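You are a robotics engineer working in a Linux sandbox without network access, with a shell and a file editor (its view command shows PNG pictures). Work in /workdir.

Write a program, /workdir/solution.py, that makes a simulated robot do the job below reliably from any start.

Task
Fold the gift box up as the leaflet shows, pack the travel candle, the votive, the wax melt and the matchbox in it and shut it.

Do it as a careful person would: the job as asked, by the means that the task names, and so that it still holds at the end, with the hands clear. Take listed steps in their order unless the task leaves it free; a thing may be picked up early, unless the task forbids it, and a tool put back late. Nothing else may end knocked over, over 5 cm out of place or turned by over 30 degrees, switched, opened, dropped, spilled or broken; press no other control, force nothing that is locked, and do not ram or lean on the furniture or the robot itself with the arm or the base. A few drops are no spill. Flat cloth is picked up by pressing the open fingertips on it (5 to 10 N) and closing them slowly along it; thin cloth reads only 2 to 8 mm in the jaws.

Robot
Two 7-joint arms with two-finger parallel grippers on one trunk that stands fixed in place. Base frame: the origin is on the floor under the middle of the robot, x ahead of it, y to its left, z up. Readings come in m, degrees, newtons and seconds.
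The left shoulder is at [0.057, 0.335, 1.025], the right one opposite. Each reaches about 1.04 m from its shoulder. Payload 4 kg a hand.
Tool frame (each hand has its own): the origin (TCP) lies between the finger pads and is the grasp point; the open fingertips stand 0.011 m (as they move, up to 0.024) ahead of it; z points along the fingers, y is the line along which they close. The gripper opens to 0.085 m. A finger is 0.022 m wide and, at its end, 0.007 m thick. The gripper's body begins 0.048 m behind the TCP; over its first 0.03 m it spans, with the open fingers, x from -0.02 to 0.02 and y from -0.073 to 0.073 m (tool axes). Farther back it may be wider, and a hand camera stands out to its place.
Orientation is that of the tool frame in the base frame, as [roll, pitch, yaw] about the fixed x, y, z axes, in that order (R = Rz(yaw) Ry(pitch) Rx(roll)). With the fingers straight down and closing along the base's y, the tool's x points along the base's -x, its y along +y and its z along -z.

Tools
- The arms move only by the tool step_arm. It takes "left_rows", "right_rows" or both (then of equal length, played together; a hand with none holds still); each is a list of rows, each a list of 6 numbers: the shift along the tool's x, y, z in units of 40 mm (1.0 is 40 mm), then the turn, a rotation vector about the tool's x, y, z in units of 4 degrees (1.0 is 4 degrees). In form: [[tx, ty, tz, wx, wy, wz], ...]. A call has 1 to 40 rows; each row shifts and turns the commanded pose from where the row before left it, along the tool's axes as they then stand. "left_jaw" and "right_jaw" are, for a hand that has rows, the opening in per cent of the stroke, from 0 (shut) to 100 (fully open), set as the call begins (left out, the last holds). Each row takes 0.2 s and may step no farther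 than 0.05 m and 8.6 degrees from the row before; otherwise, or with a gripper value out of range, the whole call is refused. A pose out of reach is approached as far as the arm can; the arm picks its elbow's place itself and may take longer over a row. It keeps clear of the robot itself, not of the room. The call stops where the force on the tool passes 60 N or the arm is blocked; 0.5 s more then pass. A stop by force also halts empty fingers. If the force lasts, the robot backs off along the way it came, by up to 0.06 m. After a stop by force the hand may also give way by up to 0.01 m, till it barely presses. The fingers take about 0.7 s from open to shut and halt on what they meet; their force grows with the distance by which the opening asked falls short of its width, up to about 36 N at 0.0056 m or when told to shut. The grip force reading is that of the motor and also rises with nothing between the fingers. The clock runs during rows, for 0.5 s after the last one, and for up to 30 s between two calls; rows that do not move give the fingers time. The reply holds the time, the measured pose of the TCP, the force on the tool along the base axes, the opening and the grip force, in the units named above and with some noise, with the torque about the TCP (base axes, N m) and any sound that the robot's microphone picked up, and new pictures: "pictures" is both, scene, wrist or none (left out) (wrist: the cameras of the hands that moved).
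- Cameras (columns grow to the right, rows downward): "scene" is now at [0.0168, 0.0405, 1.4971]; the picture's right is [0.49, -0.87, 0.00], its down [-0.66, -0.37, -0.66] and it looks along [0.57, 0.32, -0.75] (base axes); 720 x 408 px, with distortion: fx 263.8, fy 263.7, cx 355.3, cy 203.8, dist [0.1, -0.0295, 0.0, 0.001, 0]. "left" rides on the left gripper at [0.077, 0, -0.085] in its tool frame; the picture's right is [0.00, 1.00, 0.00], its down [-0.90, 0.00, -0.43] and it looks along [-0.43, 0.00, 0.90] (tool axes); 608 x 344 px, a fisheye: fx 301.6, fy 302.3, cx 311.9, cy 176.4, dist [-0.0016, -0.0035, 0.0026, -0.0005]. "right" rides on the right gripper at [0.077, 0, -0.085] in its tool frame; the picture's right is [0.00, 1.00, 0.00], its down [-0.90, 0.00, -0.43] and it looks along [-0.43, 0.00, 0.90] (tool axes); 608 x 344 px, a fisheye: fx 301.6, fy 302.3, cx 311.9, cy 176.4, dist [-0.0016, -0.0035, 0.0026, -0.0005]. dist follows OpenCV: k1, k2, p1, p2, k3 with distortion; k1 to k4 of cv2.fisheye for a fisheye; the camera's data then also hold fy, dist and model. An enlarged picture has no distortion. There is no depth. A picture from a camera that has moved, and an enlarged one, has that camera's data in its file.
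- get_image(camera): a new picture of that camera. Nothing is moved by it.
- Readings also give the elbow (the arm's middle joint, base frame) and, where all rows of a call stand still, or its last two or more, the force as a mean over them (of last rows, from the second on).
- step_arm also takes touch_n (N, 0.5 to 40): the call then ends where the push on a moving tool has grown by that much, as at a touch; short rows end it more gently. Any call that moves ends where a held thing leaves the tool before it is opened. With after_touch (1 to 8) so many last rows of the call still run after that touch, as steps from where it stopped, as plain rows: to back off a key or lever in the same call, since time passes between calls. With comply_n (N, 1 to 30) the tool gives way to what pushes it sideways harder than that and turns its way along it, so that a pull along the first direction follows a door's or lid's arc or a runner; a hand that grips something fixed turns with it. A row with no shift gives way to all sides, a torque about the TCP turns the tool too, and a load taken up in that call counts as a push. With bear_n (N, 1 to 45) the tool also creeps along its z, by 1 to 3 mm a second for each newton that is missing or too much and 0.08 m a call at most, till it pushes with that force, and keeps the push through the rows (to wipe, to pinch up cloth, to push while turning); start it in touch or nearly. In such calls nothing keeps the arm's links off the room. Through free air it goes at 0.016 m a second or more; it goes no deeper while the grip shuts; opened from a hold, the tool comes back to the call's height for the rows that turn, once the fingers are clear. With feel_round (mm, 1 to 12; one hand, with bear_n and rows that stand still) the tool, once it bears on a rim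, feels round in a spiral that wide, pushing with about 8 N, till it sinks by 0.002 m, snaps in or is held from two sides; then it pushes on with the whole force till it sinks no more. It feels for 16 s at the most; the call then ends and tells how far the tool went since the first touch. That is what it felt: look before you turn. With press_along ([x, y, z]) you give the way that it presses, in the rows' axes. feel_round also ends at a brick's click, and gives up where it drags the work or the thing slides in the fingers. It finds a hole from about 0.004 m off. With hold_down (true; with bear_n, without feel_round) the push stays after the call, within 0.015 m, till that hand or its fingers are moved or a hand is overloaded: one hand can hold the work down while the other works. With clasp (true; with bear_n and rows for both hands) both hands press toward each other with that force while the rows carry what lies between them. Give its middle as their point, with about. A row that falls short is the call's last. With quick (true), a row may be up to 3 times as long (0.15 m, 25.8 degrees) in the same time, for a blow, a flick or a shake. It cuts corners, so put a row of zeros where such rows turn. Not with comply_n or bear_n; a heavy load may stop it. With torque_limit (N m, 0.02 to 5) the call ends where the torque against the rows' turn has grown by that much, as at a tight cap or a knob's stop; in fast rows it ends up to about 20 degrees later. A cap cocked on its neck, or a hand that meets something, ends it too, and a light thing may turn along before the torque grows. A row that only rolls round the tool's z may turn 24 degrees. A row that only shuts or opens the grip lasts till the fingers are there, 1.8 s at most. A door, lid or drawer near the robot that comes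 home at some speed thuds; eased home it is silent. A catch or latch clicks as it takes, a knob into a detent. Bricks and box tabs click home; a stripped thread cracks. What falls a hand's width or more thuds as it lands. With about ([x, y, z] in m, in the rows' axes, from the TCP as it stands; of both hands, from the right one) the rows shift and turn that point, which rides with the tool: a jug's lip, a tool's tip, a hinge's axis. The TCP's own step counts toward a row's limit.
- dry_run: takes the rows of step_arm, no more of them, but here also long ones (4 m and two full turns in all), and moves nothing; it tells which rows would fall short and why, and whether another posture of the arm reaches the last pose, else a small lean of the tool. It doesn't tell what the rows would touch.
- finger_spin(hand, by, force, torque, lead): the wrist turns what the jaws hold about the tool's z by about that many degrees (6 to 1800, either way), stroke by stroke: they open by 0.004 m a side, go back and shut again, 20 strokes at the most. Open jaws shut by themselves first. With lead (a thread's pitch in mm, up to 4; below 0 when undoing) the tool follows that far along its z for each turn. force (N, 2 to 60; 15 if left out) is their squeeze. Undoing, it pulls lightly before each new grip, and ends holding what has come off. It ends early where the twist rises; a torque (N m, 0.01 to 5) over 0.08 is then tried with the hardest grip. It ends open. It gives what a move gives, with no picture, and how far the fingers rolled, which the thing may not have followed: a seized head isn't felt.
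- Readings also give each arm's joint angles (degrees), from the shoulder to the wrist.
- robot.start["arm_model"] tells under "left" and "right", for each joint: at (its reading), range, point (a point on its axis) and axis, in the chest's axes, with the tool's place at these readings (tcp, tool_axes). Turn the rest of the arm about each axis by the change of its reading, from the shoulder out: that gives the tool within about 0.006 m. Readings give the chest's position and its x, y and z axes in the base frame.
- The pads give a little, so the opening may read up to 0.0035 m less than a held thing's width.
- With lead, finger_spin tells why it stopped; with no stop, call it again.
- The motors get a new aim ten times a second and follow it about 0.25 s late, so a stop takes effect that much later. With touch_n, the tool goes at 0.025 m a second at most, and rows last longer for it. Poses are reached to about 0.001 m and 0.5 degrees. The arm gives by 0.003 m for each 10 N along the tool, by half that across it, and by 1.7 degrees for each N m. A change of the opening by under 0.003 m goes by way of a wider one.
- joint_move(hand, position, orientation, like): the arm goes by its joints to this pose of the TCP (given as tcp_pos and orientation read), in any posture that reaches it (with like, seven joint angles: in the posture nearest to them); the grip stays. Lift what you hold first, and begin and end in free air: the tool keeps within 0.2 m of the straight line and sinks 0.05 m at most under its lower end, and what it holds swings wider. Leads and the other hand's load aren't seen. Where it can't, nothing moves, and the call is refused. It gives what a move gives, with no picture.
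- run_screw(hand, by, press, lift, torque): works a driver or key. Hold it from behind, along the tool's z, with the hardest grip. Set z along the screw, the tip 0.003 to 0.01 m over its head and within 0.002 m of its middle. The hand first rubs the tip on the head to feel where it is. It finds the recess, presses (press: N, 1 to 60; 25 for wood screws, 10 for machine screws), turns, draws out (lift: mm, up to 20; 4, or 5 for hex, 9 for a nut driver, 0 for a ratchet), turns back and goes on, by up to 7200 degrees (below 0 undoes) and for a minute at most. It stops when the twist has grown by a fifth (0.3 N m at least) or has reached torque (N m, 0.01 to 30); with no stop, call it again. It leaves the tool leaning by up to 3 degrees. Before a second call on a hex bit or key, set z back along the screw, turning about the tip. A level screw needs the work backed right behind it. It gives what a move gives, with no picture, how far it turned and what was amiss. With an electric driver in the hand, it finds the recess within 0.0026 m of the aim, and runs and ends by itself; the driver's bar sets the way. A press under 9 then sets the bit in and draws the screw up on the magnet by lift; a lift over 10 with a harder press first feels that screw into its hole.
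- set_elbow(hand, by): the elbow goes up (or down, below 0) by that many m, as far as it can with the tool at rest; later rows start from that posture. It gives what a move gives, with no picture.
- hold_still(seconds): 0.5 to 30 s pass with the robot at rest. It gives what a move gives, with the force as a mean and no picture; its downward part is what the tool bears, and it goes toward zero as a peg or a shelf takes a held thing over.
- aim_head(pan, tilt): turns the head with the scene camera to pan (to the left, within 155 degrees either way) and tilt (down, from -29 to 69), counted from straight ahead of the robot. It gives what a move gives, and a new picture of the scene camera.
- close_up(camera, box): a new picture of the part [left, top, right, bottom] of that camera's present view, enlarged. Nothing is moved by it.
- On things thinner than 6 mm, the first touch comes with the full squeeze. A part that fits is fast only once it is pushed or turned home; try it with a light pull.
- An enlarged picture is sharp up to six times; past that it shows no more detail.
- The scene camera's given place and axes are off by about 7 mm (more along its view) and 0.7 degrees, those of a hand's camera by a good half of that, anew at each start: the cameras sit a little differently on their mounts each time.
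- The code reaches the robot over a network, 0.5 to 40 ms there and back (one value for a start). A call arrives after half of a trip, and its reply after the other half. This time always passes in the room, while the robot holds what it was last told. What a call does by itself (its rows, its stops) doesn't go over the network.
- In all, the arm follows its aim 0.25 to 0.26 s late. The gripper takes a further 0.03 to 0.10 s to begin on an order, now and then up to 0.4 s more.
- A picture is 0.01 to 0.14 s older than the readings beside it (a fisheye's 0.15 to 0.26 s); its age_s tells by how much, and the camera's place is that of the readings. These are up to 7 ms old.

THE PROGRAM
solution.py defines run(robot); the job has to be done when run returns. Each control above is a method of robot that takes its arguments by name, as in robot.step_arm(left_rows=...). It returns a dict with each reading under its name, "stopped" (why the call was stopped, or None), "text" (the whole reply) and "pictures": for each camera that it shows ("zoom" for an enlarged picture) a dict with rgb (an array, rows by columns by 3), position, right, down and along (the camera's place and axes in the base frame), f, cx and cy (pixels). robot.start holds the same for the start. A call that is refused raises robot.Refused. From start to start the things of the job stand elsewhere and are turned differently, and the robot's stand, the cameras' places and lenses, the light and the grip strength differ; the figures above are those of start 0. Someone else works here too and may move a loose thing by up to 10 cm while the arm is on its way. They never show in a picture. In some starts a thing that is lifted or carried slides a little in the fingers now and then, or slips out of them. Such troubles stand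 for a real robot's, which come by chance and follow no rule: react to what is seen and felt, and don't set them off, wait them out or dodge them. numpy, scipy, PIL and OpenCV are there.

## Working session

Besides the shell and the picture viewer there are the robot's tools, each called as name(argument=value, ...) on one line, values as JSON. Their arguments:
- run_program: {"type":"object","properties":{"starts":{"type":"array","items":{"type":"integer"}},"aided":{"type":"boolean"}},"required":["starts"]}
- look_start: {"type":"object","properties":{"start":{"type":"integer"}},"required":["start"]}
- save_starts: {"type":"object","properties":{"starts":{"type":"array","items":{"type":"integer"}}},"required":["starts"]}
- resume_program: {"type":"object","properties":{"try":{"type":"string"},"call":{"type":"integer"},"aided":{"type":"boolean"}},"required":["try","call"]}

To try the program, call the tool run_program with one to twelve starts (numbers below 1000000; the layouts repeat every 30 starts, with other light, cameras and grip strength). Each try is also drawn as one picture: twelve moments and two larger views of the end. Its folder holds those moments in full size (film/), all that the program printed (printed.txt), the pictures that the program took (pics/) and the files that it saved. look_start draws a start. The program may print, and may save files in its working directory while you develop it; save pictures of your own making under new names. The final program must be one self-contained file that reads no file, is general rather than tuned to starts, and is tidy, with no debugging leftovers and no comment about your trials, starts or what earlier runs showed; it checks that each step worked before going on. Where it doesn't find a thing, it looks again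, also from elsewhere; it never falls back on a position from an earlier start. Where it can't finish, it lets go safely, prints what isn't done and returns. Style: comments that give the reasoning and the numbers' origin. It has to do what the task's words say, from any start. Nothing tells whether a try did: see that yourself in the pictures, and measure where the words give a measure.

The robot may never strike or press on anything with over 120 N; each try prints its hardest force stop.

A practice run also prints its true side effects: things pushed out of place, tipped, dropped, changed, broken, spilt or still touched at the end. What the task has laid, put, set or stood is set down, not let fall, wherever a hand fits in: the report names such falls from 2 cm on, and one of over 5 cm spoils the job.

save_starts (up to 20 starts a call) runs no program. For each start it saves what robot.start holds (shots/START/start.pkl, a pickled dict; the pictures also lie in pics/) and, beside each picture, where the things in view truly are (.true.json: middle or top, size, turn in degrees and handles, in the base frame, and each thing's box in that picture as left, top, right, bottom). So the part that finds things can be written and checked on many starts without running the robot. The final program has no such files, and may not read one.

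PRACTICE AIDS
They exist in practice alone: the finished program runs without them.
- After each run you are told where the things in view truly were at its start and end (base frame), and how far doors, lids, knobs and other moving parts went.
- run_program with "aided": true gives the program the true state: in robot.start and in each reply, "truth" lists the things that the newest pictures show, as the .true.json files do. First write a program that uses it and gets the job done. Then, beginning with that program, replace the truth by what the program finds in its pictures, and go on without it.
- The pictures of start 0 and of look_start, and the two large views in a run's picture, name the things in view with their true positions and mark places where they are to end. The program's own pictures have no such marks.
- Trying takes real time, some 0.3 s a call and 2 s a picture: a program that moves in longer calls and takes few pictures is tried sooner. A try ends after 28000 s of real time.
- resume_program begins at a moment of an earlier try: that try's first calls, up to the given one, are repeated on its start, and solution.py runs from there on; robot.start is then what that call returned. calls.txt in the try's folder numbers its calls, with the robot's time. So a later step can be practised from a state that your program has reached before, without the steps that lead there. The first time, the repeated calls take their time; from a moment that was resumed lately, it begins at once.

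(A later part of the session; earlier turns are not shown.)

run_program(starts=[120,121,122,123,124,125,127,129,139,141,142,148], aided=true)

```text
start 120: the program ran to its end; ended at 795 s after 492 calls; force stops 0; side effects: none; picture: runs/078_start120/film.png
truly, at the start (base frame, m): gift box middle [0.604, 0.075, 0.741], turned -58.0 degrees; travel candle middle [0.481, 0.241, 0.753], turned 29.0 degrees; gift box inside top [0.606, 0.075, 0.743], turned -58.0 degrees; votive middle [0.729, -0.093, 0.754], turned 173.0 degrees; wax melt middle [0.65, 0.29, 0.749], turned 33.0 degrees; matchbox middle [0.821, 0.021, 0.748], turned 115.0 degrees; leaflet middle [0.802, 0.427, 0.873], turned -47.0 degrees; gift box left back ear middle [0.626, 0.193, 0.741], turned to 0.0 degrees (shut 90.0, open 0.0); gift box left lid wing middle [0.698, 0.227, 0.741], turned to 0.0 degrees (shut 90.0, open 0.0); gift box left side middle [0.557, 0.15, 0.741], turned to 0.0 degrees (shut 90.0, open 0.0); gift box left front ear middle [0.488, 0.106, 0.741], turned to 0.0 degrees (shut 90.0, open 0.0); gift box inner wall middle [0.5, 0.009, 0.741], turned to 0.0 degrees (shut 90.0, open 0.0); gift box right front ear middle [0.582, -0.044, 0.741], turned to 0.0 degrees (shut 90.0, open 0.0); gift box back wall middle [0.674, 0.118, 0.741], turned to -0.0 degrees (shut 90.0, open 0.0); gift box wall top middle [0.517, 0.02, 0.741], turned to 0.0 degrees (shut 90.0, open 0.0); gift box lid middle [0.738, 0.158, 0.741], turned to -0.0 degrees (shut 90.0, open 0.0)
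truly, at the end (base frame, m): gift box middle [0.493, 0.204, 0.741], turned -163.0 degrees; gift box inside top [0.494, 0.203, 0.743], turned -163.0 degrees; gift box wall top middle [0.475, 0.263, 0.777], turned to 88.9 degrees (shut 90.0, open 0.0); gift box lid middle [0.495, 0.199, 0.776], turned to 92.0 degrees (shut 90.0, open 0.0); gift box lid flap middle [0.477, 0.255, 0.762], turned to 87.6 degrees (shut 90.0, open 0.0); gift box left front ear middle [0.523, 0.278, 0.759], turned to 89.4 degrees (shut 90.0, open 0.0); gift box front wall middle [0.474, 0.266, 0.759], turned to 89.1 degrees (shut 90.0, open 0.0); gift box inner wall middle [0.476, 0.259, 0.759], turned to 89.9 degrees (shut 90.0, open 0.0); gift box left lid wing middle [0.558, 0.221, 0.763], turned to 91.8 degrees (shut 90.0, open 0.0); gift box right lid wing middle [0.431, 0.181, 0.763], turned to 92.6 degrees (shut 90.0, open 0.0); gift box left side middle [0.562, 0.226, 0.759], turned to 88.7 degrees (shut 90.0, open 0.0); gift box right side middle [0.424, 0.183, 0.759], turned to 88.7 degrees (shut 90.0, open 0.0); gift box back wall middle [0.512, 0.143, 0.759], turned to 88.5 degrees (shut 90.0, open 0.0); gift box left back ear middle [0.561, 0.162, 0.759], turned to 89.7 degrees (shut 90.0, open 0.0); leaflet middle [0.802, 0.427, 0.873], turned -47.0 degrees
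truly, parts that move: gift box left back ear turns from 90 (shut) to 0 (open) degrees: 0 at the start, -78.9 to 172.1 on the way, 89.7 at the end; gift box left lid wing turns from 90 (shut) to 0 (open) degrees: 0 at the start, 0 to 172 on the way, 91.8 at the end; gift box left side turns from 90 (shut) to 0 (open) degrees: 0 at the start, 0 to 161.6 on the way, 88.7 at the end; gift box left front ear turns from 90 (shut) to 0 (open) degrees: 0 at the start, -78.9 to 172.1 on the way, 89.4 at the end; gift box inner wall turns from 90 (shut) to 0 (open) degrees: 0 at the start, 0 to 109.1 on the way, 89.9 at the end; gift box right front ear turns from 90 (shut) to 0 (open) degrees: 0 at the start, -78.7 to 172 on the way, 89.4 at the end; gift box back wall turns from 90 (shut) to 0 (open) degrees: -0 at the start, -0 to 90.9 on the way, 88.5 at the end; gift box wall top turns from 90 (shut) to 0 (open) degrees: 0 at the start, 0 to 98 on the way, 88.9 at the end

start 121: the program ran to its end; ended at 780 s after 503 calls; force stops 0; side effects: none; picture: runs/078_start121/film.png
truly, at the start (base frame, m): gift box middle [0.456, -0.013, 0.741], turned -96.0 degrees; travel candle middle [0.413, 0.299, 0.753], turned 32.0 degrees; gift box inside top [0.457, -0.013, 0.743], turned -96.0 degrees; votive middle [0.376, -0.165, 0.754], turned -50.0 degrees; wax melt middle [0.503, 0.171, 0.749], turned 31.0 degrees; matchbox middle [0.425, -0.25, 0.748], turned -29.0 degrees; gift box right back ear middle [0.526, -0.11, 0.741], turned to 0.0 degrees (shut 90.0, open 0.0); gift box right side middle [0.446, -0.101, 0.741], turned to 0.0 degrees (shut 90.0, open 0.0); gift box right lid wing middle [0.606, -0.11, 0.741], turned to 0.0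 degrees (shut 90.0, open 0.0); gift box back wall middle [0.537, -0.022, 0.741], turned to -0.0 degrees (shut 90.0, open 0.0); gift box right front ear middle [0.364, -0.092, 0.741], turned to 0.0 degrees (shut 90.0, open 0.0); heart note shelf middle [0.528, -0.393, 0.748], turned 0.0 degrees; gift box lid middle [0.613, -0.03, 0.741], turned to -0.0 degrees (shut 90.0, open 0.0); gift box left side middle [0.466, 0.076, 0.741], turned to 0.0 degrees (shut 90.0, open 0.0); gift box front wall middle [0.374, -0.003, 0.741], turned to -0.0 degrees (shut 90.0, open 0.0); gift box lid flap middle [0.685, -0.038, 0.741], turned to 0.0 degrees (shut 90.0, open 0.0)
truly, at the end (base frame, m): gift box middle [0.466, 0.052, 0.741], turned -164.0 degrees; gift box inside top [0.466, 0.051, 0.743], turned -164.0 degrees; gift box wall top middle [0.449, 0.111, 0.777], turned to 90.2 degrees (shut 90.0, open 0.0); gift box lid middle [0.468, 0.045, 0.776], turned to 94.5 degrees (shut 90.0, open 0.0); gift box lid flap middle [0.451, 0.103, 0.762], turned to 84.3 degrees (shut 90.0, open 0.0); gift box left front ear middle [0.498, 0.125, 0.759], turned to 89.4 degrees (shut 90.0, open 0.0); gift box front wall middle [0.448, 0.114, 0.759], turned to 89.1 degrees (shut 90.0, open 0.0); gift box inner wall middle [0.45, 0.107, 0.759], turned to 88.7 degrees (shut 90.0, open 0.0); gift box left lid wing middle [0.531, 0.065, 0.763], turned to 91.9 degrees (shut 90.0, open 0.0); gift box right lid wing middle [0.403, 0.029, 0.763], turned to 91.8 degrees (shut 90.0, open 0.0); gift box left side middle [0.535, 0.072, 0.759], turned to 88.9 degrees (shut 90.0, open 0.0); gift box right side middle [0.396, 0.033, 0.759], turned to 88.9 degrees (shut 90.0, open 0.0); gift box back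 wall middle [0.483, -0.011, 0.759], turned to 85.9 degrees (shut 90.0, open 0.0); gift box left back ear middle [0.532, 0.008, 0.759], turned to 90.4 degrees (shut 90.0, open 0.0); leaflet middle [0.852, 0.098, 0.873], turned -84.0 degrees
truly, parts that move: gift box right back ear turns from 90 (shut) to 0 (open) degrees: 0 at the start, -78.9 to 172.1 on the way, 90.7 at the end; gift box right side turns from 90 (shut) to 0 (open) degrees: 0 at the start, 0 to 161.8 on the way, 88.9 at the end; gift box right lid wing turns from 90 (shut) to 0 (open) degrees: 0 at the start, 0 to 172 on the way, 91.8 at the end; gift box back wall turns from 90 (shut) to 0 (open) degrees: -0 at the start, -0.1 to 90.9 on the way, 85.9 at the end; gift box right front ear turns from 90 (shut) to 0 (open) degrees: 0 at the start, -78.9 to 172 on the way, 89.4 at the end; gift box lid turns from 90 (shut) to 0 (open) degrees: -0 at the start, -0.3 to 94.5 on the way, 94.5 at the end; gift box left side turns from 90 (shut) to 0 (open) degrees: 0 at the start, 0 to 161.8 on the way, 88.9 at the end; gift box front wall turns from 90 (shut) to 0 (open) degrees: -0 at the start, -0.3 to 90.7 on the way, 89.1 at the end

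start 122: the program ran to its end; ended at 871 s after 547 calls; force stops 0; side effects: none; picture: runs/078_start122/film.png
truly, at the start (base frame, m): gift box middle [0.598, -0.002, 0.741], turned -43.0 degrees; travel candle middle [0.401, 0.251, 0.753], turned -48.0 degrees; gift box inside top [0.599, -0.001, 0.743], turned -43.0 degrees; votive middle [0.68, -0.153, 0.754], turned -150.0 degrees; wax melt middle [0.523, 0.163, 0.749], turned 76.0 degrees; matchbox middle [0.749, -0.27, 0.748], turned -72.0 degrees; gift box inner wall middle [0.514, -0.092, 0.741], turned to 0.0 degrees (shut 90.0, open 0.0); gift box wall top middle [0.528, -0.077, 0.741], turned to 0.0 degrees (shut 90.0, open 0.0); gift box right front ear middle [0.607, -0.123, 0.741], turned to 0.0 degrees (shut 90.0, open 0.0); gift box front wall middle [0.542, -0.062, 0.741], turned to -0.0 degrees (shut 90.0, open 0.0); gift box left back ear middle [0.589, 0.117, 0.741], turned to 0.0 degrees (shut 90.0, open 0.0); gift box left front ear middle [0.477, -0.001, 0.741], turned to 0.0 degrees (shut 90.0, open 0.0); gift box left lid wing middle [0.65, 0.169, 0.741], turned to 0.0 degrees (shut 90.0, open 0.0); gift box right side middle [0.663, -0.063, 0.741], turned to 0.0 degrees (shut 90.0, open 0.0); gift box left side middle [0.533, 0.059, 0.741], turned to 0.0 degrees (shut 90.0, open 0.0); gift box back wall middle [0.654, 0.057, 0.741], turned to -0.0 degrees (shut 90.0, open 0.0)
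truly, at the end (base frame, m): gift box middle [0.524, -0.003, 0.741], turned -3.0 degrees; gift box inside top [0.524, -0.001, 0.743], turned -3.0 degrees; gift box wall top middle [0.521, -0.064, 0.777], turned to 89.6 degrees (shut 90.0, open 0.0); gift box lid middle [0.525, 0.004, 0.775], turned to 93.7 degrees (shut 90.0, open 0.0); gift box right front ear middle [0.571, -0.066, 0.759], turned to 89.4 degrees (shut 90.0, open 0.0); gift box lid flap middle [0.521, -0.056, 0.761], turned to 85.6 degrees (shut 90.0, open 0.0); gift box front wall middle [0.521, -0.067, 0.759], turned to 89.1 degrees (shut 90.0, open 0.0); gift box inner wall middle [0.521, -0.06, 0.759], turned to 89.2 degrees (shut 90.0, open 0.0); gift box right lid wing middle [0.591, -0.002, 0.763], turned to 91.7 degrees (shut 90.0, open 0.0); gift box left lid wing middle [0.458, 0.005, 0.763], turned to 92.6 degrees (shut 90.0, open 0.0); gift box right side middle [0.596, -0.007, 0.759], turned to 89.0 degrees (shut 90.0, open 0.0); gift box left side middle [0.453, 0.001, 0.759], turned to 89.0 degrees (shut 90.0, open 0.0); gift box back wall middle [0.528, 0.062, 0.759], turned to 87.4 degrees (shut 90.0, open 0.0); gift box right back ear middle [0.579, 0.055, 0.759], turned to 90.1 degrees (shut 90.0, open 0.0); heart note shelf middle [0.934, -0.258, 0.748], turned 45.0 degrees
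truly, parts that move: gift box inner wall turns from 90 (shut) to 0 (open) degrees: 0 at the start, 0 to 121.7 on the way, 89.2 at the end; gift box wall top turns from 90 (shut) to 0 (open) degrees: 0 at the start, 0 to 92.2 on the way, 89.6 at the end; gift box right front ear turns from 90 (shut) to 0 (open) degrees: 0 at the start, -78 to 172 on the way, 89.4 at the end; gift box front wall turns from 90 (shut) to 0 (open) degrees: -0 at the start, -0 to 90.9 on the way, 89.1 at the end; gift box left back ear turns from 90 (shut) to 0 (open) degrees: 0 at the start, -78.9 to 172.1 on the way, 91.9 at the end; gift box left front ear turns from 90 (shut) to 0 (open) degrees: 0 at the start, -78.8 to 172 on the way, 89.4 at the end; gift box left lid wing turns from 90 (shut) to 0 (open) degrees: 0 at the start, 0 to 172 on the way, 92.6 at the end; gift box right side turns from 90 (shut) to 0 (open) degrees: 0 at the start, 0 to 161 on the way, 89 at the end

start 123: the program ran to its end; ended at 761 s after 474 calls; force stops 0; side effects: none; picture: runs/078_start123/film.png
truly, at the start (base frame, m): gift box middle [0.428, -0.037, 0.741], turned -131.0 degrees; travel candle middle [0.375, 0.298, 0.753], turned 21.0 degrees; gift box inside top [0.429, -0.038, 0.743], turned -131.0 degrees; votive middle [0.46, -0.267, 0.754], turned -161.0 degrees; wax melt middle [0.649, 0.072, 0.749], turned 4.0 degrees; matchbox middle [0.614, -0.29, 0.748], turned -97.0 degrees; heart note shelf middle [0.528, -0.393, 0.748], turned 0.0 degrees; gift box left side middle [0.486, 0.03, 0.741], turned to 0.0 degrees (shut 90.0, open 0.0); gift box left front ear middle [0.423, 0.084, 0.741], turned to 0.0 degrees (shut 90.0, open 0.0); base note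 shelf middle [0.528, -0.469, 0.748], turned 0.0 degrees; gift box right lid wing middle [0.498, -0.202, 0.741], turned to 0.0 degrees (shut 90.0, open 0.0); gift box left back ear middle [0.547, -0.023, 0.741], turned to 0.0 degrees (shut 90.0, open 0.0); gift box lid flap middle [0.602, -0.187, 0.741], turned to 0.0 degrees (shut 90.0, open 0.0); gift box lid middle [0.548, -0.14, 0.741], turned to -0.0 degrees (shut 90.0, open 0.0); gift box right back ear middle [0.431, -0.157, 0.741], turned to 0.0 degrees (shut 90.0, open 0.0); gift box front wall middle [0.365, 0.016, 0.741], turned to -0.0 degrees (shut 90.0, open 0.0)
truly, at the end (base frame, m): gift box middle [0.457, 0.058, 0.741], turned -166.0 degrees; gift box inside top [0.457, 0.056, 0.743], turned -166.0 degrees; gift box wall top middle [0.442, 0.117, 0.777], turned to 90.6 degrees (shut 90.0, open 0.0); gift box lid middle [0.458, 0.052, 0.775], turned to 92.8 degrees (shut 90.0, open 0.0); gift box left front ear middle [0.491, 0.129, 0.759], turned to 89.4 degrees (shut 90.0, open 0.0); gift box front wall middle [0.441, 0.12, 0.759], turned to 89.1 degrees (shut 90.0, open 0.0); gift box lid flap middle [0.444, 0.11, 0.76], turned to 86.9 degrees (shut 90.0, open 0.0); gift box inner wall middle [0.443, 0.113, 0.759], turned to 88.3 degrees (shut 90.0, open 0.0); gift box left lid wing middle [0.522, 0.071, 0.762], turned to 92.7 degrees (shut 90.0, open 0.0); gift box right lid wing middle [0.393, 0.038, 0.762], turned to 92.0 degrees (shut 90.0, open 0.0); gift box left side middle [0.527, 0.076, 0.759], turned to 89.0 degrees (shut 90.0, open 0.0); gift box right side middle [0.387, 0.04, 0.759], turned to 89.0 degrees (shut 90.0, open 0.0); gift box back wall middle [0.473, -0.005, 0.759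], turned to 88.6 degrees (shut 90.0, open 0.0); gift box left back ear middle [0.522, 0.012, 0.759], turned to 89.3 degrees (shut 90.0, open 0.0); leaflet middle [0.874, -0.095, 0.873], turned -92.0 degrees
truly, parts that move: gift box left side turns from 90 (shut) to 0 (open) degrees: 0 at the start, 0 to 161.5 on the way, 89 at the end; gift box left front ear turns from 90 (shut) to 0 (open) degrees: 0 at the start, -78.9 to 172 on the way, 89.4 at the end; gift box right lid wing turns from 90 (shut) to 0 (open) degrees: 0 at the start, 0 to 172 on the way, 92 at the end; gift box left back ear turns from 90 (shut) to 0 (open) degrees: 0 at the start, -78.9 to 172 on the way, 89.3 at the end; gift box lid flap turns from 90 (shut) to 0 (open) degrees: 0 at the start, 0 to 118.8 on the way, 86.9 at the end; gift box lid turns from 90 (shut) to 0 (open) degrees: -0 at the start, -0 to 92.8 on the way, 92.8 at the end; gift box right back ear turns from 90 (shut) to 0 (open) degrees: 0 at the start, -78.9 to 172 on the way, 93.2 at the end; gift box front wall turns from 90 (shut) to 0 (open) degrees: -0 at the start, -0.2 to 90.4 on the way, 89.1 at the end

start 124: the program ran to its end; ended at 863 s after 550 calls; force stops 1, the hardest at 64 N; side effects: none; picture: runs/078_start124/film.png
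truly, at the start (base frame, m): gift box middle [0.598, -0.028, 0.741], turned -53.0 degrees; travel candle middle [0.436, 0.022, 0.753], turned 23.0 degrees; gift box inside top [0.599, -0.027, 0.743], turned -53.0 degrees; votive middle [0.841, -0.044, 0.754], turned -85.0 degrees; wax melt middle [0.545, 0.292, 0.749], turned 164.0 degrees; matchbox middle [0.799, -0.257, 0.748], turned -19.0 degrees; gift box inner wall middle [0.499, -0.102, 0.741], turned to 0.0 degrees (shut 90.0, open 0.0); gift box right front ear middle [0.586, -0.148, 0.741], turned to 0.0 degrees (shut 90.0, open 0.0); gift box wall top middle [0.516, -0.089, 0.741], turned to 0.0 degrees (shut 90.0, open 0.0); gift box front wall middle [0.533, -0.077, 0.741], turned to -0.0 degrees (shut 90.0, open 0.0); gift box right side middle [0.652, -0.099, 0.741], turned to 0.0 degrees (shut 90.0, open 0.0); gift box left front ear middle [0.479, -0.006, 0.741], turned to 0.0 degrees (shut 90.0, open 0.0); gift box left side middle [0.545, 0.044, 0.741], turned to 0.0 degrees (shut 90.0, open 0.0); gift box right back ear middle [0.716, -0.05, 0.741], turned to 0.0 degrees (shut 90.0, open 0.0); gift box back wall middle [0.664, 0.021, 0.741], turned to -0.0 degrees (shut 90.0, open 0.0); gift box left back ear middle [0.61, 0.092, 0.741], turned to 0.0 degrees (shut 90.0, open 0.0)
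truly, at the end (base frame, m): gift box middle [0.494, 0.153, 0.741], turned -164.0 degrees; gift box inside top [0.495, 0.151, 0.743], turned -164.0 degrees; gift box wall top middle [0.478, 0.211, 0.777], turned to 89.8 degrees (shut 90.0, open 0.0); gift box lid middle [0.496, 0.147, 0.776], turned to 93.0 degrees (shut 90.0, open 0.0); gift box lid flap middle [0.48, 0.204, 0.762], turned to 86.4 degrees (shut 90.0, open 0.0); gift box left front ear middle [0.526, 0.225, 0.759], turned to 89.4 degrees (shut 90.0, open 0.0); gift box front wall middle [0.477, 0.215, 0.759], turned to 89.1 degrees (shut 90.0, open 0.0); gift box inner wall middle [0.479, 0.208, 0.759], turned to 89.1 degrees (shut 90.0, open 0.0); gift box left lid wing middle [0.56, 0.167, 0.763], turned to 91.6 degrees (shut 90.0, open 0.0); gift box right lid wing middle [0.431, 0.131, 0.763], turned to 91.8 degrees (shut 90.0, open 0.0); gift box left side middle [0.563, 0.172, 0.759], turned to 89.0 degrees (shut 90.0, open 0.0); gift box right side middle [0.425, 0.133, 0.759], turned to 88.8 degrees (shut 90.0, open 0.0); gift box back wall middle [0.512, 0.09, 0.759], turned to 87.7 degrees (shut 90.0, open 0.0); gift box left back ear middle [0.56, 0.109, 0.759], turned to 93.5 degrees (shut 90.0, open 0.0); leaflet middle [0.909, 0.17, 0.873], turned -48.0 degrees
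truly, parts that move: gift box inner wall turns from 90 (shut) to 0 (open) degrees: 0 at the start, 0 to 121.7 on the way, 89.1 at the end; gift box right front ear turns from 90 (shut) to 0 (open) degrees: 0 at the start, -78.9 to 172 on the way, 89.4 at the end; gift box wall top turns from 90 (shut) to 0 (open) degrees: 0 at the start, 0 to 92.3 on the way, 89.8 at the end; gift box front wall turns from 90 (shut) to 0 (open) degrees: -0 at the start, -0 to 91.6 on the way, 89.1 at the end; gift box right side turns from 90 (shut) to 0 (open) degrees: 0 at the start, 0 to 161.3 on the way, 88.8 at the end; gift box left front ear turns from 90 (shut) to 0 (open) degrees: 0 at the start, -78.8 to 172 on the way, 89.4 at the end; gift box left side turns from 90 (shut) to 0 (open) degrees: 0 at the start, 0 to 161.6 on the way, 89 at the end; gift box right back ear turns from 90 (shut) to 0 (open) degrees: 0 at the start, -78.9 to 172 on the way, 89.8 at the end

start 125: the program ran to its end; ended at 774 s after 476 calls; force stops 0; side effects: none; picture: runs/078_start125/film.png
truly, at the start (base frame, m): gift box middle [0.408, -0.076, 0.741], turned -73.0 degrees; travel candle middle [0.453, 0.295, 0.753], turned 2.0 degrees; gift box inside top [0.41, -0.076, 0.743], turned -73.0 degrees; votive middle [0.492, -0.234, 0.754], turned -32.0 degrees; wax melt middle [0.642, 0.261, 0.749], turned 156.0 degrees; matchbox middle [0.377, -0.282, 0.748], turned -15.0 degrees; gift box right back ear middle [0.511, -0.138, 0.741], turned to 0.0 degrees (shut 90.0, open 0.0); gift box right side middle [0.434, -0.161, 0.741], turned to 0.0 degrees (shut 90.0, open 0.0); gift box right lid wing middle [0.585, -0.106, 0.741], turned to 0.0 degrees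 (shut 90.0, open 0.0); gift box left back ear middle [0.46, 0.032, 0.741], turned to 0.0 degrees (shut 90.0, open 0.0); gift box right front ear middle [0.355, -0.185, 0.741], turned to 0.0 degrees (shut 90.0, open 0.0); gift box back wall middle [0.486, -0.053, 0.741], turned to -0.0 degrees (shut 90.0, open 0.0); gift box left lid wing middle [0.539, 0.047, 0.741], turned to 0.0 degrees (shut 90.0, open 0.0); gift box left side middle [0.382, 0.009, 0.741], turned to 0.0 degrees (shut 90.0, open 0.0); gift box lid middle [0.56, -0.03, 0.741], turned to -0.0 degrees (shut 90.0, open 0.0); gift box front wall middle [0.33, -0.1, 0.741], turned to -0.0 degrees (shut 90.0, open 0.0)
truly, at the end (base frame, m): gift box middle [0.455, -0.057, 0.741], turned -17.0 degrees; gift box inside top [0.455, -0.055, 0.743], turned -17.0 degrees; gift box wall top middle [0.437, -0.116, 0.777], turned to 88.4 degrees (shut 90.0, open 0.0); gift box lid middle [0.456, -0.051, 0.775], turned to 92.7 degrees (shut 90.0, open 0.0); gift box lid flap middle [0.439, -0.108, 0.761], turned to 87.0 degrees (shut 90.0, open 0.0); gift box right front ear middle [0.485, -0.13, 0.759], turned to 89.4 degrees (shut 90.0, open 0.0); gift box front wall middle [0.436, -0.119, 0.759], turned to 89.1 degrees (shut 90.0, open 0.0); gift box inner wall middle [0.438, -0.112, 0.759], turned to 90.5 degrees (shut 90.0, open 0.0); gift box right lid wing middle [0.52, -0.073, 0.763], turned to 91.5 degrees (shut 90.0, open 0.0); gift box left lid wing middle [0.392, -0.034, 0.763], turned to 91.4 degrees (shut 90.0, open 0.0); gift box right side middle [0.524, -0.078, 0.759], turned to 88.9 degrees (shut 90.0, open 0.0); gift box left side middle [0.386, -0.036, 0.759], turned to 88.9 degrees (shut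 90.0, open 0.0); gift box back wall middle [0.474, 0.005, 0.759], turned to 88.4 degrees (shut 90.0, open 0.0); gift box right back ear middle [0.522, -0.014, 0.759], turned to 89.3 degrees (shut 90.0, open 0.0); heart note shelf middle [0.478, -0.443, 0.748], turned 0.0 degrees; leaflet middle [0.81, 0.047, 0.873], turned -93.0 degrees
truly, parts that move: gift box right back ear turns from 90 (shut) to 0 (open) degrees: 0 at the start, -78.9 to 172.1 on the way, 89.3 at the end; gift box right side turns from 90 (shut) to 0 (open) degrees: 0 at the start, 0 to 161.9 on the way, 88.9 at the end; gift box right lid wing turns from 90 (shut) to 0 (open) degrees: 0 at the start, 0 to 172 on the way, 91.5 at the end; gift box left back ear turns from 90 (shut) to 0 (open) degrees: 0 at the start, -78.8 to 172.1 on the way, 91.5 at the end; gift box right front ear turns from 90 (shut) to 0 (open) degrees: 0 at the start, -78.8 to 172 on the way, 89.4 at the end; gift box back wall turns from 90 (shut) to 0 (open) degrees: -0 at the start, -0 to 90.9 on the way, 88.4 at the end; gift box left lid wing turns from 90 (shut) to 0 (open) degrees: 0 at the start, 0 to 172 on the way, 91.4 at the end; gift box left side turns from 90 (shut) to 0 (open) degrees: 0 at the start, 0 to 162 on the way, 88.9 at the end

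start 127: the program ran to its end; ended at 868 s after 530 calls; force stops 0; side effects: none; picture: runs/078_start127/film.png
truly, at the start (base frame, m): gift box middle [0.468, -0.329, 0.741], turned -123.0 degrees; travel candle middle [0.459, -0.051, 0.753], turned 59.0 degrees; gift box inside top [0.469, -0.33, 0.743], turned -123.0 degrees; votive middle [0.45, -0.491, 0.754], turned 63.0 degrees; wax melt middle [0.523, -0.175, 0.749], turned 116.0 degrees; matchbox middle [0.505, -0.639, 0.748], turned -107.0 degrees; gift box right lid wing middle [0.558, -0.483, 0.741], turned to 0.0 degrees (shut 90.0, open 0.0); gift box right back ear middle [0.487, -0.447, 0.741], turned to 0.0 degrees (shut 90.0, open 0.0); heart note shelf middle [0.478, -0.743, 0.748], turned 0.0 degrees; gift box right side middle [0.419, -0.403, 0.741], turned to 0.0 degrees (shut 90.0, open 0.0); gift box lid middle [0.6, -0.416, 0.741], turned to -0.0 degrees (shut 90.0, open 0.0); gift box left front ear middle [0.448, -0.209, 0.741], turned to 0.0 degrees (shut 90.0, open 0.0); gift box back wall middle [0.536, -0.374, 0.741], turned to -0.0 degrees (shut 90.0, open 0.0); gift box lid flap middle [0.66, -0.455, 0.741], turned to 0.0 degrees (shut 90.0, open 0.0); base note shelf middle [0.478, -0.819, 0.748], turned 0.0 degrees; gift box left side middle [0.517, -0.254, 0.741], turned to 0.0 degrees (shut 90.0, open 0.0)
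truly, at the end (base frame, m): gift box middle [0.42, -0.119, 0.741], turned -179.0 degrees; gift box inside top [0.42, -0.12, 0.743], turned -179.0 degrees; gift box lid middle [0.42, -0.125, 0.775], turned to 93.5 degrees (shut 90.0, open 0.0); gift box wall top middle [0.418, -0.058, 0.777], turned to 88.6 degrees (shut 90.0, open 0.0); gift box left front ear middle [0.469, -0.057, 0.759], turned to 89.4 degrees (shut 90.0, open 0.0); gift box front wall middle [0.418, -0.054, 0.759], turned to 89.1 degrees (shut 90.0, open 0.0); gift box lid flap middle [0.418, -0.066, 0.76], turned to 86.0 degrees (shut 90.0, open 0.0); gift box inner wall middle [0.418, -0.062, 0.759], turned to 90.2 degrees (shut 90.0, open 0.0); gift box left lid wing middle [0.486, -0.122, 0.762], turned to 92.0 degrees (shut 90.0, open 0.0); gift box right lid wing middle [0.353, -0.124, 0.762], turned to 91.6 degrees (shut 90.0, open 0.0); gift box left side middle [0.491, -0.117, 0.759], turned to 89.1 degrees (shut 90.0, open 0.0); gift box right front ear middle [0.368, -0.059, 0.759], turned to 89.4 degrees (shut 90.0, open 0.0); gift box right side middle [0.348, -0.12, 0.759], turned to 89.1 degrees (shut 90.0, open 0.0); gift box back wall middle [0.421, -0.183, 0.759], turned to 88.0 degrees (shut 90.0, open 0.0); gift box left back ear middle [0.472, -0.177, 0.759], turned to 93.1 degrees (shut 90.0, open 0.0); leaflet middle [0.803, -0.345, 0.873], turned -87.0 degrees
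truly, parts that move: gift box right lid wing turns from 90 (shut) to 0 (open) degrees: 0 at the start, 0 to 172 on the way, 91.6 at the end; gift box right back ear turns from 90 (shut) to 0 (open) degrees: 0 at the start, -78.8 to 172 on the way, 91.9 at the end; gift box right side turns from 90 (shut) to 0 (open) degrees: 0 at the start, 0 to 161.8 on the way, 89.1 at the end; gift box lid turns from 90 (shut) to 0 (open) degrees: -0 at the start, -0.1 to 93.5 on the way, 93.5 at the end; gift box left front ear turns from 90 (shut) to 0 (open) degrees: 0 at the start, -78.9 to 172 on the way, 89.4 at the end; gift box back wall turns from 90 (shut) to 0 (open) degrees: -0 at the start, -0.1 to 91 on the way, 88 at the end; gift box lid flap turns from 90 (shut) to 0 (open) degrees: 0 at the start, -0.2 to 123.4 on the way, 86 at the end; gift box left side turns from 90 (shut) to 0 (open) degrees: 0 at the start, 0 to 161.4 on the way, 89.1 at the end

start 129: the program ran to its end; ended at 864 s after 550 calls; force stops 0; side effects: none; picture: runs/078_start129/film.png
truly, at the start (base frame, m): gift box middle [0.622, 0.015, 0.741], turned 149.0 degrees; travel candle middle [0.474, 0.094, 0.753], turned -172.0 degrees; gift box inside top [0.621, 0.014, 0.743], turned 149.0 degrees; votive middle [0.736, -0.267, 0.754], turned -124.0 degrees; wax melt middle [0.378, 0.075, 0.749], turned 11.0 degrees; matchbox middle [0.844, 0.014, 0.748], turned -133.0 degrees; gift box lid flap middle [0.503, -0.182, 0.741], turned to -0.0 degrees (shut 90.0, open 0.0); gift box lid middle [0.54, -0.12, 0.741], turned to -0.0 degrees (shut 90.0, open 0.0); gift box left lid wing middle [0.607, -0.163, 0.741], turned to 0.0 degrees (shut 90.0, open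 0.0); gift box right lid wing middle [0.471, -0.081, 0.741], turned to 0.0 degrees (shut 90.0, open 0.0); gift box right side middle [0.546, 0.061, 0.741], turned to 0.0 degrees (shut 90.0, open 0.0); gift box right front ear middle [0.588, 0.131, 0.741], turned to 0.0 degrees (shut 90.0, open 0.0); gift box back wall middle [0.58, -0.055, 0.741], turned to -0.0 degrees (shut 90.0, open 0.0); gift box left back ear middle [0.656, -0.1, 0.741], turned to 0.0 degrees (shut 90.0, open 0.0); gift box right back ear middle [0.504, -0.008, 0.741], turned to 0.0 degrees (shut 90.0, open 0.0); gift box front wall middle [0.664, 0.085, 0.741], turned to -0.0 degrees (shut 90.0, open 0.0)
truly, at the end (base frame, m): gift box middle [0.493, 0.153, 0.741], turned -168.0 degrees; gift box inside top [0.493, 0.151, 0.743], turned -168.0 degrees; gift box lid middle [0.494, 0.148, 0.776], turned to 92.0 degrees (shut 90.0, open 0.0); gift box wall top middle [0.48, 0.213, 0.777], turned to 86.7 degrees (shut 90.0, open 0.0); gift box left front ear middle [0.529, 0.223, 0.759], turned to 89.4 degrees (shut 90.0, open 0.0); gift box lid flap middle [0.482, 0.205, 0.762], turned to 87.7 degrees (shut 90.0, open 0.0); gift box front wall middle [0.479, 0.216, 0.759], turned to 89.1 degrees (shut 90.0, open 0.0); gift box inner wall middle [0.481, 0.209, 0.76], turned to 92.1 degrees (shut 90.0, open 0.0); gift box left lid wing middle [0.559, 0.164, 0.763], turned to 91.9 degrees (shut 90.0, open 0.0); gift box right lid wing middle [0.429, 0.135, 0.763], turned to 91.7 degrees (shut 90.0, open 0.0); gift box left side middle [0.563, 0.169, 0.759], turned to 88.8 degrees (shut 90.0, open 0.0); gift box right side middle [0.423, 0.138, 0.759], turned to 88.8 degrees (shut 90.0, open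 0.0); gift box back wall middle [0.507, 0.09, 0.759], turned to 88.8 degrees (shut 90.0, open 0.0); gift box left back ear middle [0.557, 0.105, 0.759], turned to 89.5 degrees (shut 90.0, open 0.0); leaflet middle [0.848, 0.31, 0.873], turned -45.0 degrees
truly, parts that move: gift box lid flap turns from 90 (shut) to 0 (open) degrees: -0 at the start, -0 to 117.7 on the way, 87.7 at the end; gift box lid turns from 90 (shut) to 0 (open) degrees: -0 at the start, -0.3 to 92 on the way, 92 at the end; gift box left lid wing turns from 90 (shut) to 0 (open) degrees: 0 at the start, 0 to 172 on the way, 91.9 at the end; gift box right lid wing turns from 90 (shut) to 0 (open) degrees: 0 at the start, 0 to 172 on the way, 91.7 at the end; gift box right side turns from 90 (shut) to 0 (open) degrees: 0 at the start, 0 to 161.7 on the way, 88.8 at the end; gift box right front ear turns from 90 (shut) to 0 (open) degrees: 0 at the start, -78.9 to 172 on the way, 89.4 at the end; gift box back wall turns from 90 (shut) to 0 (open) degrees: -0 at the start, -0.2 to 90.9 on the way, 88.8 at the end; gift box left back ear turns from 90 (shut) to 0 (open) degrees: 0 at the start, -78.9 to 172 on the way, 89.5 at the end

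start 139: the program ran to its end; ended at 826 s after 508 calls; force stops 0; side effects: none; picture: runs/078_start139/film.png
truly, at the start (base frame, m): gift box middle [0.644, 0.057, 0.741], turned 103.0 degrees; travel candle middle [0.395, 0.19, 0.753], turned 98.0 degrees; gift box inside top [0.642, 0.057, 0.743], turned 103.0 degrees; votive middle [0.765, -0.173, 0.754], turned -68.0 degrees; wax melt middle [0.499, 0.295, 0.749], turned -175.0 degrees; matchbox middle [0.935, 0.068, 0.748], turned 96.0 degrees; gift box left lid wing middle [0.505, -0.057, 0.741], turned to 0.0 degrees (shut 90.0, open 0.0); gift box lid flap middle [0.42, 0.005, 0.741], turned to 0.0 degrees (shut 90.0, open 0.0); gift box right back ear middle [0.545, 0.125, 0.741], turned to 0.0 degrees (shut 90.0, open 0.0); gift box right side middle [0.624, 0.144, 0.741], turned to 0.0 degrees (shut 90.0, open 0.0); gift box lid middle [0.49, 0.022, 0.741], turned to -0.0 degrees (shut 90.0, open 0.0); gift box left back ear middle [0.585, -0.048, 0.741], turned to 0.0 degrees (shut 90.0, open 0.0); gift box right lid wing middle [0.47, 0.099, 0.741], turned to 0.0 degrees (shut 90.0, open 0.0); gift box right front ear middle [0.704, 0.162, 0.741], turned to 0.0 degrees (shut 90.0, open 0.0); gift box back wall middle [0.564, 0.039, 0.741], turned to -0.0 degrees (shut 90.0, open 0.0); leaflet middle [0.864, 0.367, 0.873], turned -47.0 degrees
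truly, at the end (base frame, m): gift box middle [0.516, 0.199, 0.741], turned -164.0 degrees; gift box inside top [0.517, 0.197, 0.743], turned -164.0 degrees; gift box wall top middle [0.5, 0.257, 0.777], turned to 89.1 degrees (shut 90.0, open 0.0); gift box lid middle [0.518, 0.193, 0.776], turned to 91.8 degrees (shut 90.0, open 0.0); gift box lid flap middle [0.502, 0.25, 0.762], turned to 87.8 degrees (shut 90.0, open 0.0); gift box left front ear middle [0.548, 0.271, 0.759], turned to 89.4 degrees (shut 90.0, open 0.0); gift box front wall middle [0.499, 0.26, 0.759], turned to 89.1 degrees (shut 90.0, open 0.0); gift box inner wall middle [0.501, 0.254, 0.759], turned to 89.8 degrees (shut 90.0, open 0.0); gift box right lid wing middle [0.453, 0.177, 0.763], turned to 92.1 degrees (shut 90.0, open 0.0); gift box left lid wing middle [0.581, 0.213, 0.763], turned to 91.8 degrees (shut 90.0, open 0.0); gift box right side middle [0.447, 0.179, 0.759], turned to 88.7 degrees (shut 90.0, open 0.0); gift box left side middle [0.585, 0.218, 0.759], turned to 88.8 degrees (shut 90.0, open 0.0); gift box back wall middle [0.534, 0.137, 0.759], turned to 88.7 degrees (shut 90.0, open 0.0); gift box left back ear middle [0.582, 0.155, 0.759], turned to 90.8 degrees (shut 90.0, open 0.0); leaflet middle [0.864, 0.367, 0.873], turned -47.0 degrees
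truly, parts that move: gift box left lid wing turns from 90 (shut) to 0 (open) degrees: 0 at the start, 0 to 172 on the way, 91.8 at the end; gift box lid flap turns from 90 (shut) to 0 (open) degrees: 0 at the start, 0 to 119.8 on the way, 87.8 at the end; gift box right back ear turns from 90 (shut) to 0 (open) degrees: 0 at the start, -78.9 to 172.1 on the way, 89.3 at the end; gift box right side turns from 90 (shut) to 0 (open) degrees: 0 at the start, 0 to 161.3 on the way, 88.7 at the end; gift box lid turns from 90 (shut) to 0 (open) degrees: -0 at the start, -0.3 to 91.8 on the way, 91.8 at the end; gift box left back ear turns from 90 (shut) to 0 (open) degrees: 0 at the start, -78.9 to 172 on the way, 90.8 at the end; gift box right lid wing turns from 90 (shut) to 0 (open) degrees: 0 at the start, 0 to 172 on the way, 92.1 at the end; gift box right front ear turns from 90 (shut) to 0 (open) degrees: 0 at the start, -78.9 to 172 on the way, 89.4 at the end

start 141: the program ran to its end; ended at 821 s after 517 calls; force stops 0; side effects: none; picture: runs/078_start141/film.png
truly, at the start (base frame, m): gift box middle [0.409, 0.006, 0.741], turned -106.0 degrees; travel candle middle [0.415, 0.31, 0.753], turned -98.0 degrees; gift box inside top [0.411, 0.006, 0.743], turned -106.0 degrees; votive middle [0.319, -0.151, 0.754], turned -151.0 degrees; wax melt middle [0.568, 0.146, 0.749], turned -34.0 degrees; matchbox middle [0.492, -0.265, 0.748], turned 69.0 degrees; gift box right back ear middle [0.462, -0.102, 0.741], turned to 0.0 degrees (shut 90.0, open 0.0); gift box right side middle [0.384, -0.08, 0.741], turned to 0.0 degrees (shut 90.0, open 0.0); gift box left side middle [0.434, 0.092, 0.741], turned to 0.0 degrees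 (shut 90.0, open 0.0); gift box right lid wing middle [0.541, -0.115, 0.741], turned to 0.0 degrees (shut 90.0, open 0.0); gift box left back ear middle [0.512, 0.069, 0.741], turned to 0.0 degrees (shut 90.0, open 0.0); gift box back wall middle [0.488, -0.017, 0.741], turned to -0.0 degrees (shut 90.0, open 0.0); gift box left front ear middle [0.355, 0.114, 0.741], turned to 0.0 degrees (shut 90.0, open 0.0); gift box lid middle [0.561, -0.038, 0.741], turned to -0.0 degrees (shut 90.0, open 0.0); gift box right front ear middle [0.306, -0.056, 0.741], turned to 0.0 degrees (shut 90.0, open 0.0); gift box left lid wing middle [0.586, 0.038, 0.741], turned to 0.0 degrees (shut 90.0, open 0.0)
truly, at the end (base frame, m): gift box middle [0.439, 0.055, 0.741], turned -164.0 degrees; gift box inside top [0.439, 0.054, 0.743], turned -164.0 degrees; gift box wall top middle [0.422, 0.114, 0.777], turned to 90.5 degrees (shut 90.0, open 0.0); gift box lid middle [0.441, 0.049, 0.775], turned to 93.7 degrees (shut 90.0, open 0.0); gift box lid flap middle [0.424, 0.106, 0.761], turned to 85.6 degrees (shut 90.0, open 0.0); gift box front wall middle [0.421, 0.117, 0.759], turned to 89.1 degrees (shut 90.0, open 0.0); gift box inner wall middle [0.423, 0.11, 0.759], turned to 88.3 degrees (shut 90.0, open 0.0); gift box right lid wing middle [0.376, 0.032, 0.763], turned to 92.1 degrees (shut 90.0, open 0.0); gift box left lid wing middle [0.504, 0.07, 0.763], turned to 91.8 degrees (shut 90.0, open 0.0); gift box right side middle [0.37, 0.035, 0.759], turned to 89.0 degrees (shut 90.0, open 0.0); gift box left side middle [0.508, 0.075, 0.759], turned to 89.0 degrees (shut 90.0, open 0.0); gift box back wall middle [0.457, -0.007, 0.759], turned to 87.3 degrees (shut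 90.0, open 0.0); gift box left back ear middle [0.506, 0.011, 0.759], turned to 89.2 degrees (shut 90.0, open 0.0); leaflet middle [0.759, -0.093, 0.873], turned -87.0 degrees
truly, parts that move: gift box right back ear turns from 90 (shut) to 0 (open) degrees: 0 at the start, -78.9 to 172 on the way, 91.3 at the end; gift box right side turns from 90 (shut) to 0 (open) degrees: 0 at the start, 0 to 161.8 on the way, 89 at the end; gift box left side turns from 90 (shut) to 0 (open) degrees: 0 at the start, 0 to 161.7 on the way, 89 at the end; gift box right lid wing turns from 90 (shut) to 0 (open) degrees: 0 at the start, 0 to 172 on the way, 92.1 at the end; gift box left back ear turns from 90 (shut) to 0 (open) degrees: 0 at the start, -78.9 to 172 on the way, 89.2 at the end; gift box back wall turns from 90 (shut) to 0 (open) degrees: -0 at the start, -0.1 to 90.9 on the way, 87.3 at the end; gift box left front ear turns from 90 (shut) to 0 (open) degrees: 0 at the start, -78.9 to 172 on the way, 89.4 at the end; gift box lid turns from 90 (shut) to 0 (open) degrees: -0 at the start, -0.4 to 93.7 on the way, 93.7 at the end

start 142: the program ran to its end; ended at 876 s after 540 calls; force stops 0; side effects: none; picture: runs/078_start142/film.png
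truly, at the start (base frame, m): gift box middle [0.616, -0.135, 0.741], turned -19.0 degrees; travel candle middle [0.455, -0.039, 0.753], turned 155.0 degrees; gift box inside top [0.617, -0.134, 0.743], turned -19.0 degrees; votive middle [0.879, -0.185, 0.754], turned 146.0 degrees; wax melt middle [0.516, 0.137, 0.749], turned -83.0 degrees; matchbox middle [0.872, -0.321, 0.748], turned 5.0 degrees; gift box left lid wing middle [0.592, 0.043, 0.741], turned to 0.0 degrees (shut 90.0, open 0.0); gift box lid flap middle [0.69, 0.083, 0.741], turned to 0.0 degrees (shut 90.0, open 0.0); gift box left back ear middle [0.558, -0.03, 0.741], turned to 0.0 degrees (shut 90.0, open 0.0); gift box lid middle [0.667, 0.015, 0.741], turned to -0.0 degrees (shut 90.0, open 0.0); gift box back wall middle [0.642, -0.058, 0.741], turned to -0.0 degrees (shut 90.0, open 0.0); gift box inner wall middle [0.577, -0.252, 0.741], turned to 0.0 degrees (shut 90.0, open 0.0); gift box wall top middle [0.583, -0.232, 0.741], turned to 0.0 degrees (shut 90.0, open 0.0); gift box left side middle [0.532, -0.107, 0.741], turned to 0.0 degrees (shut 90.0, open 0.0); leaflet middle [0.833, 0.217, 0.873], turned -34.0 degrees; gift box left front ear middle [0.506, -0.184, 0.741], turned to 0.0 degrees (shut 90.0, open 0.0)
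truly, at the end (base frame, m): gift box middle [0.507, -0.052, 0.741], turned 11.0 degrees; gift box inside top [0.506, -0.05, 0.743], turned 11.0 degrees; gift box wall top middle [0.519, -0.112, 0.776], turned to 91.8 degrees (shut 90.0, open 0.0); gift box lid middle [0.506, -0.046, 0.774], turned to 94.5 degrees (shut 90.0, open 0.0); gift box right front ear middle [0.568, -0.102, 0.759], turned to 89.4 degrees (shut 90.0, open 0.0); gift box front wall middle [0.519, -0.115, 0.759], turned to 89.1 degrees (shut 90.0, open 0.0); gift box inner wall middle [0.518, -0.108, 0.759], turned to 87.0 degrees (shut 90.0, open 0.0); gift box lid flap middle [0.517, -0.104, 0.758], turned to 85.0 degrees (shut 90.0, open 0.0); gift box right lid wing middle [0.571, -0.035, 0.761], turned to 91.0 degrees (shut 90.0, open 0.0); gift box left lid wing middle [0.441, -0.061, 0.761], turned to 91.9 degrees (shut 90.0, open 0.0); gift box right side middle [0.577, -0.038, 0.759], turned to 89.3 degrees (shut 90.0, open 0.0); gift box left side middle [0.437, -0.066, 0.759], turned to 89.3 degrees (shut 90.0, open 0.0); gift box back wall middle [0.494, 0.011, 0.759], turned to 88.1 degrees (shut 90.0, open 0.0); gift box right back ear middle [0.545, 0.017, 0.759], turned to 90.6 degrees (shut 90.0, open 0.0); gift box left back ear middle [0.444, -0.003, 0.759], turned to 90.3 degrees (shut 90.0, open 0.0); leaflet middle [0.833, 0.217, 0.873], turned -34.0 degrees
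truly, parts that move: gift box left lid wing turns from 90 (shut) to 0 (open) degrees: 0 at the start, 0 to 172 on the way, 91.9 at the end; gift box lid flap turns from 90 (shut) to 0 (open) degrees: 0 at the start, 0 to 118.7 on the way, 85 at the end; gift box left back ear turns from 90 (shut) to 0 (open) degrees: 0 at the start, -78.9 to 172 on the way, 90.3 at the end; gift box lid turns from 90 (shut) to 0 (open) degrees: -0 at the start, -0.1 to 94.5 on the way, 94.5 at the end; gift box back wall turns from 90 (shut) to 0 (open) degrees: -0 at the start, -0.1 to 90.9 on the way, 88.1 at the end; gift box inner wall turns from 90 (shut) to 0 (open) degrees: 0 at the start, 0 to 109 on the way, 87 at the end; gift box wall top turns from 90 (shut) to 0 (open) degrees: 0 at the start, 0 to 97.7 on the way, 91.8 at the end; gift box left side turns from 90 (shut) to 0 (open) degrees: 0 at the start, 0 to 161.7 on the way, 89.3 at the end

start 148: the program ran to its end; ended at 663 s after 382 calls; force stops 0; side effects: none; picture: runs/078_start148/film.png
truly, at the start (base frame, m): gift box middle [0.419, -0.055, 0.741], turned -81.0 degrees; travel candle middle [0.504, 0.269, 0.753], turned -43.0 degrees; gift box inside top [0.42, -0.055, 0.743], turned -81.0 degrees; votive middle [0.564, -0.24, 0.754], turned 151.0 degrees; wax melt middle [0.457, 0.123, 0.749], turned 44.0 degrees; matchbox middle [0.484, -0.24, 0.748], turned 141.0 degrees; gift box right back ear middle [0.512, -0.131, 0.741], turned to 0.0 degrees (shut 90.0, open 0.0); gift box right side middle [0.432, -0.143, 0.741], turned to 0.0 degrees (shut 90.0, open 0.0); gift box left lid wing middle [0.566, 0.048, 0.741], turned to 0.0 degrees (shut 90.0, open 0.0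); gift box left back ear middle [0.485, 0.045, 0.741], turned to 0.0 degrees (shut 90.0, open 0.0); gift box right lid wing middle [0.589, -0.11, 0.741], turned to 0.0 degrees (shut 90.0, open 0.0); gift box left side middle [0.405, 0.033, 0.741], turned to 0.0 degrees (shut 90.0, open 0.0); gift box right front ear middle [0.351, -0.155, 0.741], turned to 0.0 degrees (shut 90.0, open 0.0); gift box back wall middle [0.499, -0.043, 0.741], turned to -0.0 degrees (shut 90.0, open 0.0); gift box lid middle [0.575, -0.031, 0.741], turned to -0.0 degrees (shut 90.0, open 0.0); gift box lid flap middle [0.646, -0.021, 0.741], turned to 0.0 degrees (shut 90.0, open 0.0)
truly, at the end (base frame, m): gift box middle [0.478, -0.061, 0.741], turned -13.0 degrees; travel candle middle [0.504, 0.269, 0.753], turned -43.0 degrees; gift box inside top [0.479, -0.059, 0.743], turned -13.0 degrees; votive middle [0.564, -0.24, 0.754], turned 151.0 degrees; wax melt middle [0.35, 0.11, 0.749], turned 45.0 degrees; matchbox middle [0.468, -0.283, 0.748], turned 140.0 degrees; gift box wall top middle [0.465, -0.12, 0.776], turned to 93.0 degrees (shut 90.0, open 0.0); gift box front wall middle [0.464, -0.124, 0.759], turned to 89.1 degrees (shut 90.0, open 0.0); gift box inner wall middle [0.466, -0.117, 0.759], turned to 85.8 degrees (shut 90.0, open 0.0); gift box left side middle [0.408, -0.045, 0.759], turned to 89.7 degrees (shut 90.0, open 0.0); gift box right side middle [0.548, -0.076, 0.759], turned to 89.7 degrees (shut 90.0, open 0.0); gift box left back ear middle [0.441, 0.01, 0.759], turned to 90.3 degrees (shut 90.0, open 0.0); gift box right back ear middle [0.542, -0.013, 0.759], turned to 90.6 degrees (shut 90.0, open 0.0); gift box back wall middle [0.496, 0.019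, 0.741], turned to 0.0 degrees (shut 90.0, open 0.0); gift box left lid wing middle [0.436, 0.113, 0.742], turned to 0.0 degrees (shut 90.0, open 0.0); gift box lid middle [0.513, 0.094, 0.742], turned to 0.1 degrees (shut 90.0, open 0.0)
truly, parts that move: gift box right back ear turns from 90 (shut) to 0 (open) degrees: 0 at the start, -78.9 to 172 on the way, 90.6 at the end; gift box right side turns from 90 (shut) to 0 (open) degrees: 0 at the start, 0 to 161.9 on the way, 89.7 at the end; gift box left lid wing turns from 90 (shut) to 0 (open) degrees: 0 at the start, 0 to 0 on the way, 0 at the end; gift box left back ear turns from 90 (shut) to 0 (open) degrees: 0 at the start, -78.8 to 172 on the way, 90.3 at the end; gift box right lid wing turns from 90 (shut) to 0 (open) degrees: 0 at the start, 0 to 0 on the way, -0 at the end; gift box left side turns from 90 (shut) to 0 (open) degrees: 0 at the start, 0 to 161.9 on the way, 89.7 at the end; gift box right front ear turns from 90 (shut) to 0 (open) degrees: 0 at the start, -78.9 to 172 on the way, 89.4 at the end; gift box back wall turns from 90 (shut) to 0 (open) degrees: -0 at the start, -0.7 to 0.4 on the way, 0 at the end
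```

```bash
cd /workdir && ./O 120 121 122 123 124 125 127 129 139 141 142 148
```

```text
078_start120 0:44 1:25 2:37 3:36 4:48 5:87s 6:96 7:53 8:33 9:37 10:42 11:36 12:44 13:25 14:30 15:33 16:44* 17:41 DONE
078_start121 0:49 1:25 2:57 3:49 4:46 5:46 6:117s 7:59 8:28 9:35 10:42 11:38 12:42 13:26 14:23 15:21 16:29 17:44 DONE
078_start122 0:48 1:43 2:34 3:35 4:57 5:95s 6:86 7:53 8:33 9:38 10:39 11:85 12:40 13:48*? 14:31 15:27 16:28 17:47 DONE
078_start123 0:50 1:25 2:42 3:45 4:39 5:65s 6:78 7:68 8:28 9:35 10:42 11:39 12:40 13:29 14:24 15:29 16:29 17:50 DONE
078_start124 0:47 1:41 2:34 3:35 4:39 5:51 6:158*s! 7:54 8:32 9:38 10:44 11:35 12:42 13:28 14:54* 15:38*? 16:46* 17:44 DONE
078_start125 0:55 1:44 2:35 3:33 4:45 5:46 6:102s 7:53 8:25 9:34 10:40 11:34 12:53 13:33 14:33 15:36 16:24 17:45 DONE
078_start127 0:46 1:24 2:34 3:61 4:144s 5:50 6:82 7:79 8:26 9:35 10:44 11:33 12:53 13:32 14:25 15:20 16:26 17:50 DONE
078_start129 0:48 1:50 2:34 3:85s 4:61 5:41 6:97 7:52 8:33 9:36 10:32 11:51s 12:52 13:32 14:27 15:29 16:41* 17:60 DONE
078_start139 0:44 1:27 2:35 3:34 4:40 5:106s 6:104 7:52 8:38 9:47 10:43 11:35 12:43 13:25 14:30 15:28 16:44* 17:48 DONE
078_start141 0:45 1:52 2:37 3:33 4:48 5:47 6:124s 7:79 8:36 9:35 10:46 11:35 12:48 13:25 14:23 15:20 16:29 17:56 DONE
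078_start142 0:46 1:23 2:34 3:60 4:56 5:42 6:140s 7:56FFFF 8:26 9:35 10:43 11:68 12:39 13:30 14:47* 15:30 16:47* 17:50 DONE
078_start148 0:51 1:44 2:37 3:33 4:46 5:44 6:404***s ["FAILED Failed('the card did not stay folded') fold_next:2243 < attempt:2249 < run:2376"]
```

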